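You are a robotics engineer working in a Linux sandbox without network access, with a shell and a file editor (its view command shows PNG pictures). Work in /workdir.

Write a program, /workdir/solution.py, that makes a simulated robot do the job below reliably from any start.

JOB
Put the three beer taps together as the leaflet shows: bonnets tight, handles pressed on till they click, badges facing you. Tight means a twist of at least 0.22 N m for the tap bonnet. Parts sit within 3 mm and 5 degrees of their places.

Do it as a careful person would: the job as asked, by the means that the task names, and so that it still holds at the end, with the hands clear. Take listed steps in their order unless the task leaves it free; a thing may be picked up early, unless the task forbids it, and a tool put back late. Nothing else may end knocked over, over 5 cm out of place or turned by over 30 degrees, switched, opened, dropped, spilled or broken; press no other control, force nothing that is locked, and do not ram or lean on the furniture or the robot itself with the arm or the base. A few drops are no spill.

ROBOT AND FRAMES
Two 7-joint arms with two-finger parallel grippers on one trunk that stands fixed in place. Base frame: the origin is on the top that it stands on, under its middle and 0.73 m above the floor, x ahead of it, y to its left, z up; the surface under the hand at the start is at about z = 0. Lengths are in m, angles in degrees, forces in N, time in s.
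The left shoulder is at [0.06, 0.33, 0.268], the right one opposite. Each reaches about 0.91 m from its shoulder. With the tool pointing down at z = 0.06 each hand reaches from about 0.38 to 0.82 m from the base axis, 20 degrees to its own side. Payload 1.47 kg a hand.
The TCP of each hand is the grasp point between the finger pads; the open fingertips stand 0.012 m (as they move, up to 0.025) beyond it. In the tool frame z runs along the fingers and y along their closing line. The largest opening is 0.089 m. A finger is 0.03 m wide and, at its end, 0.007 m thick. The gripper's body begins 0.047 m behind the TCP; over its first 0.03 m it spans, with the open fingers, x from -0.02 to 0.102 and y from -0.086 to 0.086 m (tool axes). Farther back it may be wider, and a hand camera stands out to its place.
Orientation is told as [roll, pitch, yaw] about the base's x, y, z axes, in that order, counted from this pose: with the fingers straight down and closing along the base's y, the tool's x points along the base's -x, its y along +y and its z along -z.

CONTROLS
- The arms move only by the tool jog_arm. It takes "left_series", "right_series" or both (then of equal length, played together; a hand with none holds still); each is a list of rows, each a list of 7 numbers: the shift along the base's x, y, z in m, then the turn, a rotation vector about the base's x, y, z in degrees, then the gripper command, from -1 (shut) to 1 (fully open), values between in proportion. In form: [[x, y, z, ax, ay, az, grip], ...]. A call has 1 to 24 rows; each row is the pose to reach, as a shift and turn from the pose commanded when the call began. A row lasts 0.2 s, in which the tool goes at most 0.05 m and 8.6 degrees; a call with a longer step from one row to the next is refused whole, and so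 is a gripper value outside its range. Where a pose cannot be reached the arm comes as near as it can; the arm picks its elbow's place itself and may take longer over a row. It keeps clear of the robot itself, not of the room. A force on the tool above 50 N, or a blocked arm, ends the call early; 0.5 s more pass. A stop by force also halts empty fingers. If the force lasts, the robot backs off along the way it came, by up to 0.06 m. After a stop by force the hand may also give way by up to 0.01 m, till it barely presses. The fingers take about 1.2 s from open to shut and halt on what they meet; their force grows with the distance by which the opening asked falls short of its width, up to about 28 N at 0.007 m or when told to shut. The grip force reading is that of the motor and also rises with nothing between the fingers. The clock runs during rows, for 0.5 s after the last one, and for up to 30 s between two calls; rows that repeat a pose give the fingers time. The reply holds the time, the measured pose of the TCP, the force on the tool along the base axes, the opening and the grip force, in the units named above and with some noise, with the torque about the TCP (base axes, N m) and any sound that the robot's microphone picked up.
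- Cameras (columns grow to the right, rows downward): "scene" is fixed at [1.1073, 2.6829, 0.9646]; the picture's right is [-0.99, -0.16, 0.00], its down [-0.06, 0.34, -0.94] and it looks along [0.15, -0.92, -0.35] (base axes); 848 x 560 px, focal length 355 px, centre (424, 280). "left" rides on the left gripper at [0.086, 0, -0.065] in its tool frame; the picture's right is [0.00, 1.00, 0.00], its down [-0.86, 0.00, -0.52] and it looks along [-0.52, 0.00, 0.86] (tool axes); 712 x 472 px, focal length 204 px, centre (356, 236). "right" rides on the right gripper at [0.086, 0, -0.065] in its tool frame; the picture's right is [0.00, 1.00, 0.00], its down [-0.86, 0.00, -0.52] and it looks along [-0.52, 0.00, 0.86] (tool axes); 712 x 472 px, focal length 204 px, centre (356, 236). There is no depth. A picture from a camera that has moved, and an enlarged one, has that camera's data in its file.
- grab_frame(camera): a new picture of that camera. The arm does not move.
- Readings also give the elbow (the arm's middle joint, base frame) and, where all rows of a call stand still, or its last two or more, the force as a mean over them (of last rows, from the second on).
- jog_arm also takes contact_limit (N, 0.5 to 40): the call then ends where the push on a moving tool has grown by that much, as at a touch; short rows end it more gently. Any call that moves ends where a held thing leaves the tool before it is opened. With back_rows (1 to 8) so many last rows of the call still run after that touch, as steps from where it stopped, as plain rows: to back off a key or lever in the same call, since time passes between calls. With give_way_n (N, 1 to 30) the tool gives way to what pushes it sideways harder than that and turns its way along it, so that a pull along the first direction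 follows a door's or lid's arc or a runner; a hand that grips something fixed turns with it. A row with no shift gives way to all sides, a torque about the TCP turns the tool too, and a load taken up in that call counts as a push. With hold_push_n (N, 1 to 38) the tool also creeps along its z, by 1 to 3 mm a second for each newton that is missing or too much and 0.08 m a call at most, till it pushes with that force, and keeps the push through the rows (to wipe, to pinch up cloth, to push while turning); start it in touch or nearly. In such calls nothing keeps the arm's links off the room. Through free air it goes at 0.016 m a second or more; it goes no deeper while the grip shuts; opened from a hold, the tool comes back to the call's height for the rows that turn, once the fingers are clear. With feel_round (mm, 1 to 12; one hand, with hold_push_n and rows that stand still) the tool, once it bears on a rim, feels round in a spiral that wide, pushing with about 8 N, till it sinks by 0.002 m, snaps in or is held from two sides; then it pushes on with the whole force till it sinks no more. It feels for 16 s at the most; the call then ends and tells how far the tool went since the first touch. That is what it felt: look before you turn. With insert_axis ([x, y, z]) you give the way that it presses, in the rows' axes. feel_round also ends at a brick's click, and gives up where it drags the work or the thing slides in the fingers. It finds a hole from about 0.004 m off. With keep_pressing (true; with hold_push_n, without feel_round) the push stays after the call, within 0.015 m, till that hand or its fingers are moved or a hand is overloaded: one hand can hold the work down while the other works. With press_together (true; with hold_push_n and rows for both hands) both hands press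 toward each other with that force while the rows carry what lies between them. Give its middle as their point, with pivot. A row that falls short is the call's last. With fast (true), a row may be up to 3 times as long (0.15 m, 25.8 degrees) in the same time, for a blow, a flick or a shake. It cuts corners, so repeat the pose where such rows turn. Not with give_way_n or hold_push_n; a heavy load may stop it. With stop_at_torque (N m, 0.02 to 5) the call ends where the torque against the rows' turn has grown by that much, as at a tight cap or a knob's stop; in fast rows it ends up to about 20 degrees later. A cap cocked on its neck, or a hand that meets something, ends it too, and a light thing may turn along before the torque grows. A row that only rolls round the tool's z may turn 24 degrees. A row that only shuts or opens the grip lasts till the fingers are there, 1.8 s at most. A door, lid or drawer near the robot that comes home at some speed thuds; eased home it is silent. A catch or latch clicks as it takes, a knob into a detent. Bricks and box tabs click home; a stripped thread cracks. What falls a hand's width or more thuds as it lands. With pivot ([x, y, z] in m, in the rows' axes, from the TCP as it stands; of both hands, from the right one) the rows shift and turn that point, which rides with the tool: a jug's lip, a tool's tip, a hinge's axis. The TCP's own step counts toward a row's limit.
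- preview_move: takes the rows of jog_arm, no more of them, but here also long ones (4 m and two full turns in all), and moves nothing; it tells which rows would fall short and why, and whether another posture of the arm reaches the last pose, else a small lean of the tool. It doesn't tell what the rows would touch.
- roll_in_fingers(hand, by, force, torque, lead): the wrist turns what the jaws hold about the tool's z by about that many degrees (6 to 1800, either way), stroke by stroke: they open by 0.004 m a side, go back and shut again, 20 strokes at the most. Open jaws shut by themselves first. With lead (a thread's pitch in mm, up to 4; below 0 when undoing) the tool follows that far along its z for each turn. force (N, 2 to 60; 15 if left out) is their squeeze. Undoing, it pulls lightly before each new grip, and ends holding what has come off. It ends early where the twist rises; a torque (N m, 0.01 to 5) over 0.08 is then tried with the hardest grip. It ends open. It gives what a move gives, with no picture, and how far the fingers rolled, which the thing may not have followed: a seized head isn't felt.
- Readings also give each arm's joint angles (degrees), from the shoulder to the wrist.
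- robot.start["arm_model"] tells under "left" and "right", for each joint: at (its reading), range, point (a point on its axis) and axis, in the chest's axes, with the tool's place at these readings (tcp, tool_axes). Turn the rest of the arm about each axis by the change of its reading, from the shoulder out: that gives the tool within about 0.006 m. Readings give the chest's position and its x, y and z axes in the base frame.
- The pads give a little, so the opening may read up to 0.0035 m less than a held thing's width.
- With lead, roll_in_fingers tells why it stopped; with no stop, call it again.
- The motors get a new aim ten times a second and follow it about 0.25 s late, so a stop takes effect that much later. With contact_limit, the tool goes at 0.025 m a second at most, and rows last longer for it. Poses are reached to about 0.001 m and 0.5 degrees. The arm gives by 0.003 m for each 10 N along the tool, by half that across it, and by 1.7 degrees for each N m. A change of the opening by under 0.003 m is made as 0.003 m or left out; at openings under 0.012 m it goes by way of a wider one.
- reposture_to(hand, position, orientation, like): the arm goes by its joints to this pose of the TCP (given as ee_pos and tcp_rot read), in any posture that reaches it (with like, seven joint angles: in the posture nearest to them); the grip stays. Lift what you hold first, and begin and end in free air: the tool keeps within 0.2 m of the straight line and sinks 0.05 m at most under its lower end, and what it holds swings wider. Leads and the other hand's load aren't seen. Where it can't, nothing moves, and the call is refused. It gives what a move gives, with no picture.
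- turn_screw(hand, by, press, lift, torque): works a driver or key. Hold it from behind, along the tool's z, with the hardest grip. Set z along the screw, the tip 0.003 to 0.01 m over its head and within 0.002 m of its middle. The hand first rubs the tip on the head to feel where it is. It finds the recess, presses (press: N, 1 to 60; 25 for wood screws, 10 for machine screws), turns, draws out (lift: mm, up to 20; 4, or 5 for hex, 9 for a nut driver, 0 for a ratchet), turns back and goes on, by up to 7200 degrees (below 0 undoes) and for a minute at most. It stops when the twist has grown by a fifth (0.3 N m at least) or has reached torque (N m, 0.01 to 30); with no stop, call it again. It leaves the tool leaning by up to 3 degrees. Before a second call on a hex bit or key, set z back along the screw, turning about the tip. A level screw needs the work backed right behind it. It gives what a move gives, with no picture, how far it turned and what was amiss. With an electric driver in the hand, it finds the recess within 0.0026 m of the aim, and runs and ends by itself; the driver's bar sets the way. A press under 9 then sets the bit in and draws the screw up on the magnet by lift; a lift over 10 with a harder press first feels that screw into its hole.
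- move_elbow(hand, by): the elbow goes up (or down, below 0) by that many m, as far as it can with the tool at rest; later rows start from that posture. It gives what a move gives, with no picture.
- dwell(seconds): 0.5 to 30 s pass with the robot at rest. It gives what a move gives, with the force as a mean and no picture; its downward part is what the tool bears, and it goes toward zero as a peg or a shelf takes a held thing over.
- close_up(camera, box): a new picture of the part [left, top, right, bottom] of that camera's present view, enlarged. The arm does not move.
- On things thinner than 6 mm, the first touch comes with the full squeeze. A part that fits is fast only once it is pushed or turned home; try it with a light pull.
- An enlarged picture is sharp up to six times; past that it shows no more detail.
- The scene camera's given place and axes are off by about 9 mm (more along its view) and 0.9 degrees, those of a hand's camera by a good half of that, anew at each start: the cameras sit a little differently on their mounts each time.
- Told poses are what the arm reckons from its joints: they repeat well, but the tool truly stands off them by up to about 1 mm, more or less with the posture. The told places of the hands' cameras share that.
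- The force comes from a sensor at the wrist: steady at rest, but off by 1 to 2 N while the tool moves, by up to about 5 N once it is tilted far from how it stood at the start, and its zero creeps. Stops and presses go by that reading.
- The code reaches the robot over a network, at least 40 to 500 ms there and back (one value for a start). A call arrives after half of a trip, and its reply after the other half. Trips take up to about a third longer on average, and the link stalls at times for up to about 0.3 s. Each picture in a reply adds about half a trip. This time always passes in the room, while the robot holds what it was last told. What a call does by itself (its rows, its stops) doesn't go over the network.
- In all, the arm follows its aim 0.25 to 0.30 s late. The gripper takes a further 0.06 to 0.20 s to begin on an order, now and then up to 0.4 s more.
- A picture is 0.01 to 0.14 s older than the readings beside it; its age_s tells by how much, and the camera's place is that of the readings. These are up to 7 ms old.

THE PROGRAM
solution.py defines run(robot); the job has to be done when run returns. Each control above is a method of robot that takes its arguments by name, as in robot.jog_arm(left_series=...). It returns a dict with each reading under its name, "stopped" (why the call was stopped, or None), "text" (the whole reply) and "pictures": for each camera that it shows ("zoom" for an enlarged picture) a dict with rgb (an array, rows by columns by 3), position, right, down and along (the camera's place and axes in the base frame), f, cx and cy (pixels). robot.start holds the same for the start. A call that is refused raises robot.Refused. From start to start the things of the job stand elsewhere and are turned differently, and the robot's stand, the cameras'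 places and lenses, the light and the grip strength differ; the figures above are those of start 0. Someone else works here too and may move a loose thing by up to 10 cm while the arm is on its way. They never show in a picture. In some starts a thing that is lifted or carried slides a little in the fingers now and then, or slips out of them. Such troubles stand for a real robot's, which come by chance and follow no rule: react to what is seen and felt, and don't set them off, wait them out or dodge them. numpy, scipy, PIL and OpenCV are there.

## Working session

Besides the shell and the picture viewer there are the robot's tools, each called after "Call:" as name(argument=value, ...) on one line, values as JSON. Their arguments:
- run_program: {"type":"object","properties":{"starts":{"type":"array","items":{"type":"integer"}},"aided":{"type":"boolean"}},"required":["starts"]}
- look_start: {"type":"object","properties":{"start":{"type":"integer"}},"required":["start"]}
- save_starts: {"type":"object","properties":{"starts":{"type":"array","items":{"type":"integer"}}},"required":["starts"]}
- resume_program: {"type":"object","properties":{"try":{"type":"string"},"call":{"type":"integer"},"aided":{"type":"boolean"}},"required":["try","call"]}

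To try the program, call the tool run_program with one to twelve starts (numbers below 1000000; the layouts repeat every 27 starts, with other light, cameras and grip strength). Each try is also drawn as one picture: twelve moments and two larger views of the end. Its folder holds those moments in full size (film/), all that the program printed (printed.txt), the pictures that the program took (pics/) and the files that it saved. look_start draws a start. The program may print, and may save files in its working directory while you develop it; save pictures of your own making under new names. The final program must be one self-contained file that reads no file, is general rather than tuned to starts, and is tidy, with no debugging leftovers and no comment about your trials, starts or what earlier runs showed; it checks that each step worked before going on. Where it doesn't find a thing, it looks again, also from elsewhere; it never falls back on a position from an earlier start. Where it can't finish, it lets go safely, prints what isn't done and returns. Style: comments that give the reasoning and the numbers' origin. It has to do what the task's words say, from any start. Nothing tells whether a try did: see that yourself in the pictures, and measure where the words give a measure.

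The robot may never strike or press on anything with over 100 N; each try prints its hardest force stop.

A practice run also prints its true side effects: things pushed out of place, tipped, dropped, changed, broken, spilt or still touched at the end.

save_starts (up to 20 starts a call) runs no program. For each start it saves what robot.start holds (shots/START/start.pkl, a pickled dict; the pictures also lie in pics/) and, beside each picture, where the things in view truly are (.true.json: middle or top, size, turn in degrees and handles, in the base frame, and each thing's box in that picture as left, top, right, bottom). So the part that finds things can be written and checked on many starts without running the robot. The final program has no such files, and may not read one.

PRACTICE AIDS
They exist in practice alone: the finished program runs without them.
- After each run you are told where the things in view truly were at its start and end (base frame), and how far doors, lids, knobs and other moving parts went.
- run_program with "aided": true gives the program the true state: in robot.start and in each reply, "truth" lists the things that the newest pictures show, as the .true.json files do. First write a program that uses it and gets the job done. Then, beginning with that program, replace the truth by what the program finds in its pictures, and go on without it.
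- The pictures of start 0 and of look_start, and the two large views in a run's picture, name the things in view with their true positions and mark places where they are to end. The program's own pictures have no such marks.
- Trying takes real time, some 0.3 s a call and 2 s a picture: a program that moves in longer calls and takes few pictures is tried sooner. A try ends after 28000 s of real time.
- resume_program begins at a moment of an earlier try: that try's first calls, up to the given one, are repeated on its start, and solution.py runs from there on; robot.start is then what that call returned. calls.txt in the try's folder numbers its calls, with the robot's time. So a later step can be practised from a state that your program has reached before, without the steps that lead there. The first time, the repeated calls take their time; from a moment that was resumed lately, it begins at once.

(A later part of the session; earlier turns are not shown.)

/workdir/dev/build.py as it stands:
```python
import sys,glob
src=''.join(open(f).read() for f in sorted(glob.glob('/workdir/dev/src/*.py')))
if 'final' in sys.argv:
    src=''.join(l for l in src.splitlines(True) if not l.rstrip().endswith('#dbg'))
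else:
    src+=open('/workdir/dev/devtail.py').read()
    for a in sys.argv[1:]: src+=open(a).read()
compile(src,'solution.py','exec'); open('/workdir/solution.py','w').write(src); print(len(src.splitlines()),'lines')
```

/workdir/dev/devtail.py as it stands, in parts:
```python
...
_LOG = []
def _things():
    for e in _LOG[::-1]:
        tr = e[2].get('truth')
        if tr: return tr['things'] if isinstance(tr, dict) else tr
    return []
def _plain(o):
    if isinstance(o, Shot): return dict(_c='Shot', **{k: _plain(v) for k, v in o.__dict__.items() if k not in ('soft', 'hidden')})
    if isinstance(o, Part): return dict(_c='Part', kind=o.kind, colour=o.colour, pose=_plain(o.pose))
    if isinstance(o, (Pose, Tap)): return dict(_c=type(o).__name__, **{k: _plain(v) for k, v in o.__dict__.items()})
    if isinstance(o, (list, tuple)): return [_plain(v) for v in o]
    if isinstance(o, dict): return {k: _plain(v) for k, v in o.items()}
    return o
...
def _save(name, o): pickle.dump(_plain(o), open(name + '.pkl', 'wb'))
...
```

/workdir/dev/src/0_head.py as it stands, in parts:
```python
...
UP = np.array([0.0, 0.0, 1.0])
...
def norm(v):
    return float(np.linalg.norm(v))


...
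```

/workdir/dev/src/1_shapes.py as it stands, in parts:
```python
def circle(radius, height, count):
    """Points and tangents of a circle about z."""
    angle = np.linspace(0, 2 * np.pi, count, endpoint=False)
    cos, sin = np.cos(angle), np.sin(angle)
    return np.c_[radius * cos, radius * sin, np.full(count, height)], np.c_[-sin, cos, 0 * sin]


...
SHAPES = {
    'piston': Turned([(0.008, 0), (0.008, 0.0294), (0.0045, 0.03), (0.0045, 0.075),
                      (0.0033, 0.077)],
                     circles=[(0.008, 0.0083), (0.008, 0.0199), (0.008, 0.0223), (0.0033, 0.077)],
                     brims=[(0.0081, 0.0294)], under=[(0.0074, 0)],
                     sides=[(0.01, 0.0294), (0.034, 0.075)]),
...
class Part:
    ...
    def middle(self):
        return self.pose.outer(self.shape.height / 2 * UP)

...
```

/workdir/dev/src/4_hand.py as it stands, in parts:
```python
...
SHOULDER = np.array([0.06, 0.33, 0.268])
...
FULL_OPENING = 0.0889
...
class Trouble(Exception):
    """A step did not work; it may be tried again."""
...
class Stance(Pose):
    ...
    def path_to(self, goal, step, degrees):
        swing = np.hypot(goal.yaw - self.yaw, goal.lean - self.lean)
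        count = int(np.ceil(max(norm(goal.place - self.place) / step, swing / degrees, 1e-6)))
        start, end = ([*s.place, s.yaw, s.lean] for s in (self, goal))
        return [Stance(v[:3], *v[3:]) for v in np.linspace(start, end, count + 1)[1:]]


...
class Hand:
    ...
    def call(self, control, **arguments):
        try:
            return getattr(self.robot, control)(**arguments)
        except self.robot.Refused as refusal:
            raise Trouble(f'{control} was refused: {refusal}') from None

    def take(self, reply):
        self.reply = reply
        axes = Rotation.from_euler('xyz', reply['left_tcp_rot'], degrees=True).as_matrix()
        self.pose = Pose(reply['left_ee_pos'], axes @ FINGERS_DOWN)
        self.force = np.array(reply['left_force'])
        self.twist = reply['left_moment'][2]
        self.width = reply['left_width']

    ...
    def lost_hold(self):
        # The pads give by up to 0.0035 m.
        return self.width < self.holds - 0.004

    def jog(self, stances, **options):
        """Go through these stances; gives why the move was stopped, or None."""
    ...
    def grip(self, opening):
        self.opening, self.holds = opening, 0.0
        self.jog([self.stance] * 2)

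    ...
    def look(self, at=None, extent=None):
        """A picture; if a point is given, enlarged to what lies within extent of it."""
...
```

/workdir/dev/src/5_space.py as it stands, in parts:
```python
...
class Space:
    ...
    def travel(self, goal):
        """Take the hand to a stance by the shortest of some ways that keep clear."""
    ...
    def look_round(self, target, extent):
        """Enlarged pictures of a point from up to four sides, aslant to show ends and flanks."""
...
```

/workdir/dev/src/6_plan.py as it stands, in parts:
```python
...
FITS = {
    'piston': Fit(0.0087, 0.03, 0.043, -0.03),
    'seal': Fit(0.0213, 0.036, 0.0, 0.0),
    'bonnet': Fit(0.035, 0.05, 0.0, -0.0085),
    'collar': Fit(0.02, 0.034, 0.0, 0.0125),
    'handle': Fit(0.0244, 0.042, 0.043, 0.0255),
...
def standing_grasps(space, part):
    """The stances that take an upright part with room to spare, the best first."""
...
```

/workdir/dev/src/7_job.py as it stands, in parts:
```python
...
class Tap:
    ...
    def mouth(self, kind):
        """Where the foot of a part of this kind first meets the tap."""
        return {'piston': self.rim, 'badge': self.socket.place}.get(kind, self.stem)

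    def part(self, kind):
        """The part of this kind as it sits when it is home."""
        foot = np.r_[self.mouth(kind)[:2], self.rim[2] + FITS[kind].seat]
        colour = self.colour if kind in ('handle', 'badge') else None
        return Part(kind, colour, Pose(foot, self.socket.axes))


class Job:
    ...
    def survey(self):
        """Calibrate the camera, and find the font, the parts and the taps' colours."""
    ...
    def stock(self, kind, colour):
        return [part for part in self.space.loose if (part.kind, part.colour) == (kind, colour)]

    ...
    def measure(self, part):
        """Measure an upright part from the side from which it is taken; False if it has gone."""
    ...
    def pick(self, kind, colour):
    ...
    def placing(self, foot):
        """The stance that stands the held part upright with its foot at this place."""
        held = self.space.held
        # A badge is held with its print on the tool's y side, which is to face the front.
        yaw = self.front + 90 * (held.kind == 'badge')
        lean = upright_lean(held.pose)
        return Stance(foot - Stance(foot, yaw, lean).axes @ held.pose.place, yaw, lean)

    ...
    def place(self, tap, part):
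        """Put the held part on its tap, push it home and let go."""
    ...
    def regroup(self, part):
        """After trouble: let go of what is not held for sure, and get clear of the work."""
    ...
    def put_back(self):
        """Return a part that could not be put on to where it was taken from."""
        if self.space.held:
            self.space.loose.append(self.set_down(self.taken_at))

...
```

View /tmp/a.png

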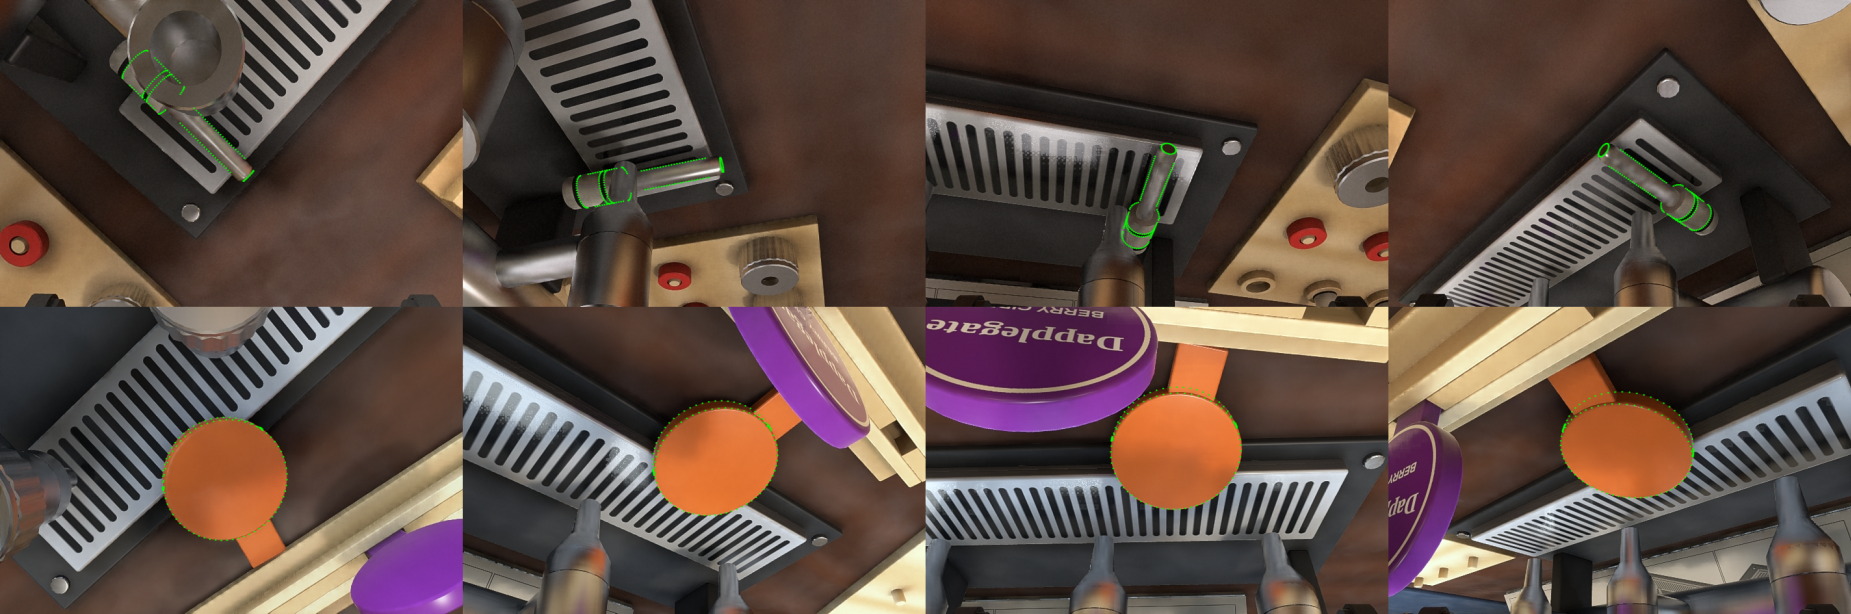

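```bash
cd /workdir; df -h /workdir | tail -1; du -sh runs; cat > dev/x_release.py <<'EOF'

# practice only: open the fingers somewhere along the carry, to make fallen parts to test on
def _release(job, goal, share):
    hand, space = job.hand, job.space
    ends, start = [], hand.stance
    hand.go, hand.untwist = (lambda s, step=0: ends.append(s)), (lambda: None)
    try: space.travel(goal)
    finally: del hand.go, hand.untwist
    path = []
    for e in ends:
        p = (path[-1] if path else start).path_to(e, 0.035, 7.5); path += p + p[-1:] * 3
    k = int(share * len(path)); path = path[:k + 3]
    rows = hand.rows(path)
    for r in rows[k:]: r[6] = 2 * (hand.width + 0.012) / FULL_OPENING - 1
    rows = (rows + rows[-1:] * 2)
    if len(rows) > 24:
        cut = len(rows) - 24; hand.jog(path[:cut])
        rows = hand.rows(path[cut:]); 
        for r in rows[max(k - cut, 0):]: r[6] = 2 * (hand.width + 0.012) / FULL_OPENING - 1
        rows = rows + rows[-1:] * 2
    hand.opening = hand.width + 0.012
    hand.take(hand.call('jog_arm', left_series=rows)); hand.stance = hand.aim = path[-1]
    print('RELEASE at', (path[min(k, len(path) - 1)] @ space.held.pose).place * 1000, 'share %.2f' % share)
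    return (path[min(k, len(path) - 1)] @ space.held.pose).place
EOF
cat > dev/x_drops.py <<'EOF'

def _run(robot):
    job = Job(robot); job.survey(); hand, space = job.hand, job.space
    rng = np.random.default_rng(int(abs(robot.start['right_ee_pos'][0]) * 1e4))
    _save('stock', dict(loose=space.loose, taps=job.taps, fixed=space.fixed, mount=hand.mount))
    fallen = []
    for kind in FITS:
        for i in rng.permutation(3)[:2]:
            tap = job.taps[i]; part = tap.part(kind)
            try:
                if not any(standing_grasps(space, p) for p in job.stock(kind, part.colour)[:3]): continue
                job.locate_real = job.locate
                def locate(kind, colour):
                    for p in sorted(job.stock(kind, colour), key=lambda p: -norm(p.pose.place[:2] - SHOULDER[:2])):
                        if standing_grasps(space, p) and job.measure(p): return p
                    raise Trouble('none')
                job.locate = locate
                job.pick(kind, part.colour)
                at = _release(job, job.placing(tap.mouth(kind) + 0.024 * UP), rng.uniform())
                space.held = None; hand.holds = 0
                job.regroup(part); hand.grip(FULL_OPENING); hand.call('dwell', seconds=3)
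                n0, seen = len(_LOG), []
                for stance, _ in job.views:
                    space.travel(stance); hand.look()
                    seen += [t for t in _things() if t['name'].split()[-1] in FITS]
                known = [p.middle() for p in space.loose] + fallen
                new = {tuple(t['centre']): t for t in seen if all(norm(t['centre'] - c) > 0.006 for c in known)}
                new = list({tuple(np.round(np.array(k) / 0.01)): t for k, t in new.items()}.values())
                print('DROP', kind, at * 1000, [(t['name'], t['centre'], t['tilt']) for t in new])
                n1, spot = len(_LOG), None
                for t in new:
                    c = np.array(t['centre']); fallen.append(c); k = t['name'].split()[-1]; s = SHAPES[k]
                    space.fixed = np.vstack([space.fixed, c + circle(s.height / 2, s.radius if k != 'badge' else .008, 10)[0], c + s.height / 2 * UP * (t['tilt'] < 60)])
                for t in new:
                    if kind in t['name'] and t['centre'][2] > -0.01:
                        spot = np.r_[np.array(t['centre'][:2]) + rng.normal(0, .006, 2), 0.014]
                        space.look_round(spot, 0.035 + 0.5 * SHAPES[kind].height); break
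                _LOG.append(('dev', dict(what='drop', kind=kind, colour=part.colour, at=at, new=new, n0=n0, n1=n1, n2=len(_LOG), spot=spot, gone=_plain(job.gone[-1]), loose=_plain(space.loose)), {}))
            except Trouble as trouble:
                print('trouble', kind, trouble)
                if space.held and not hand.lost_hold(): job.put_back()
                job.regroup(part); job.missing = False
EOF
python3 dev/build.py dev/x_release.py dev/x_drops.py
```

```text
/dev/vda        252G  3.6G   78G   5% /
2.1G	runs
2087 lines
```

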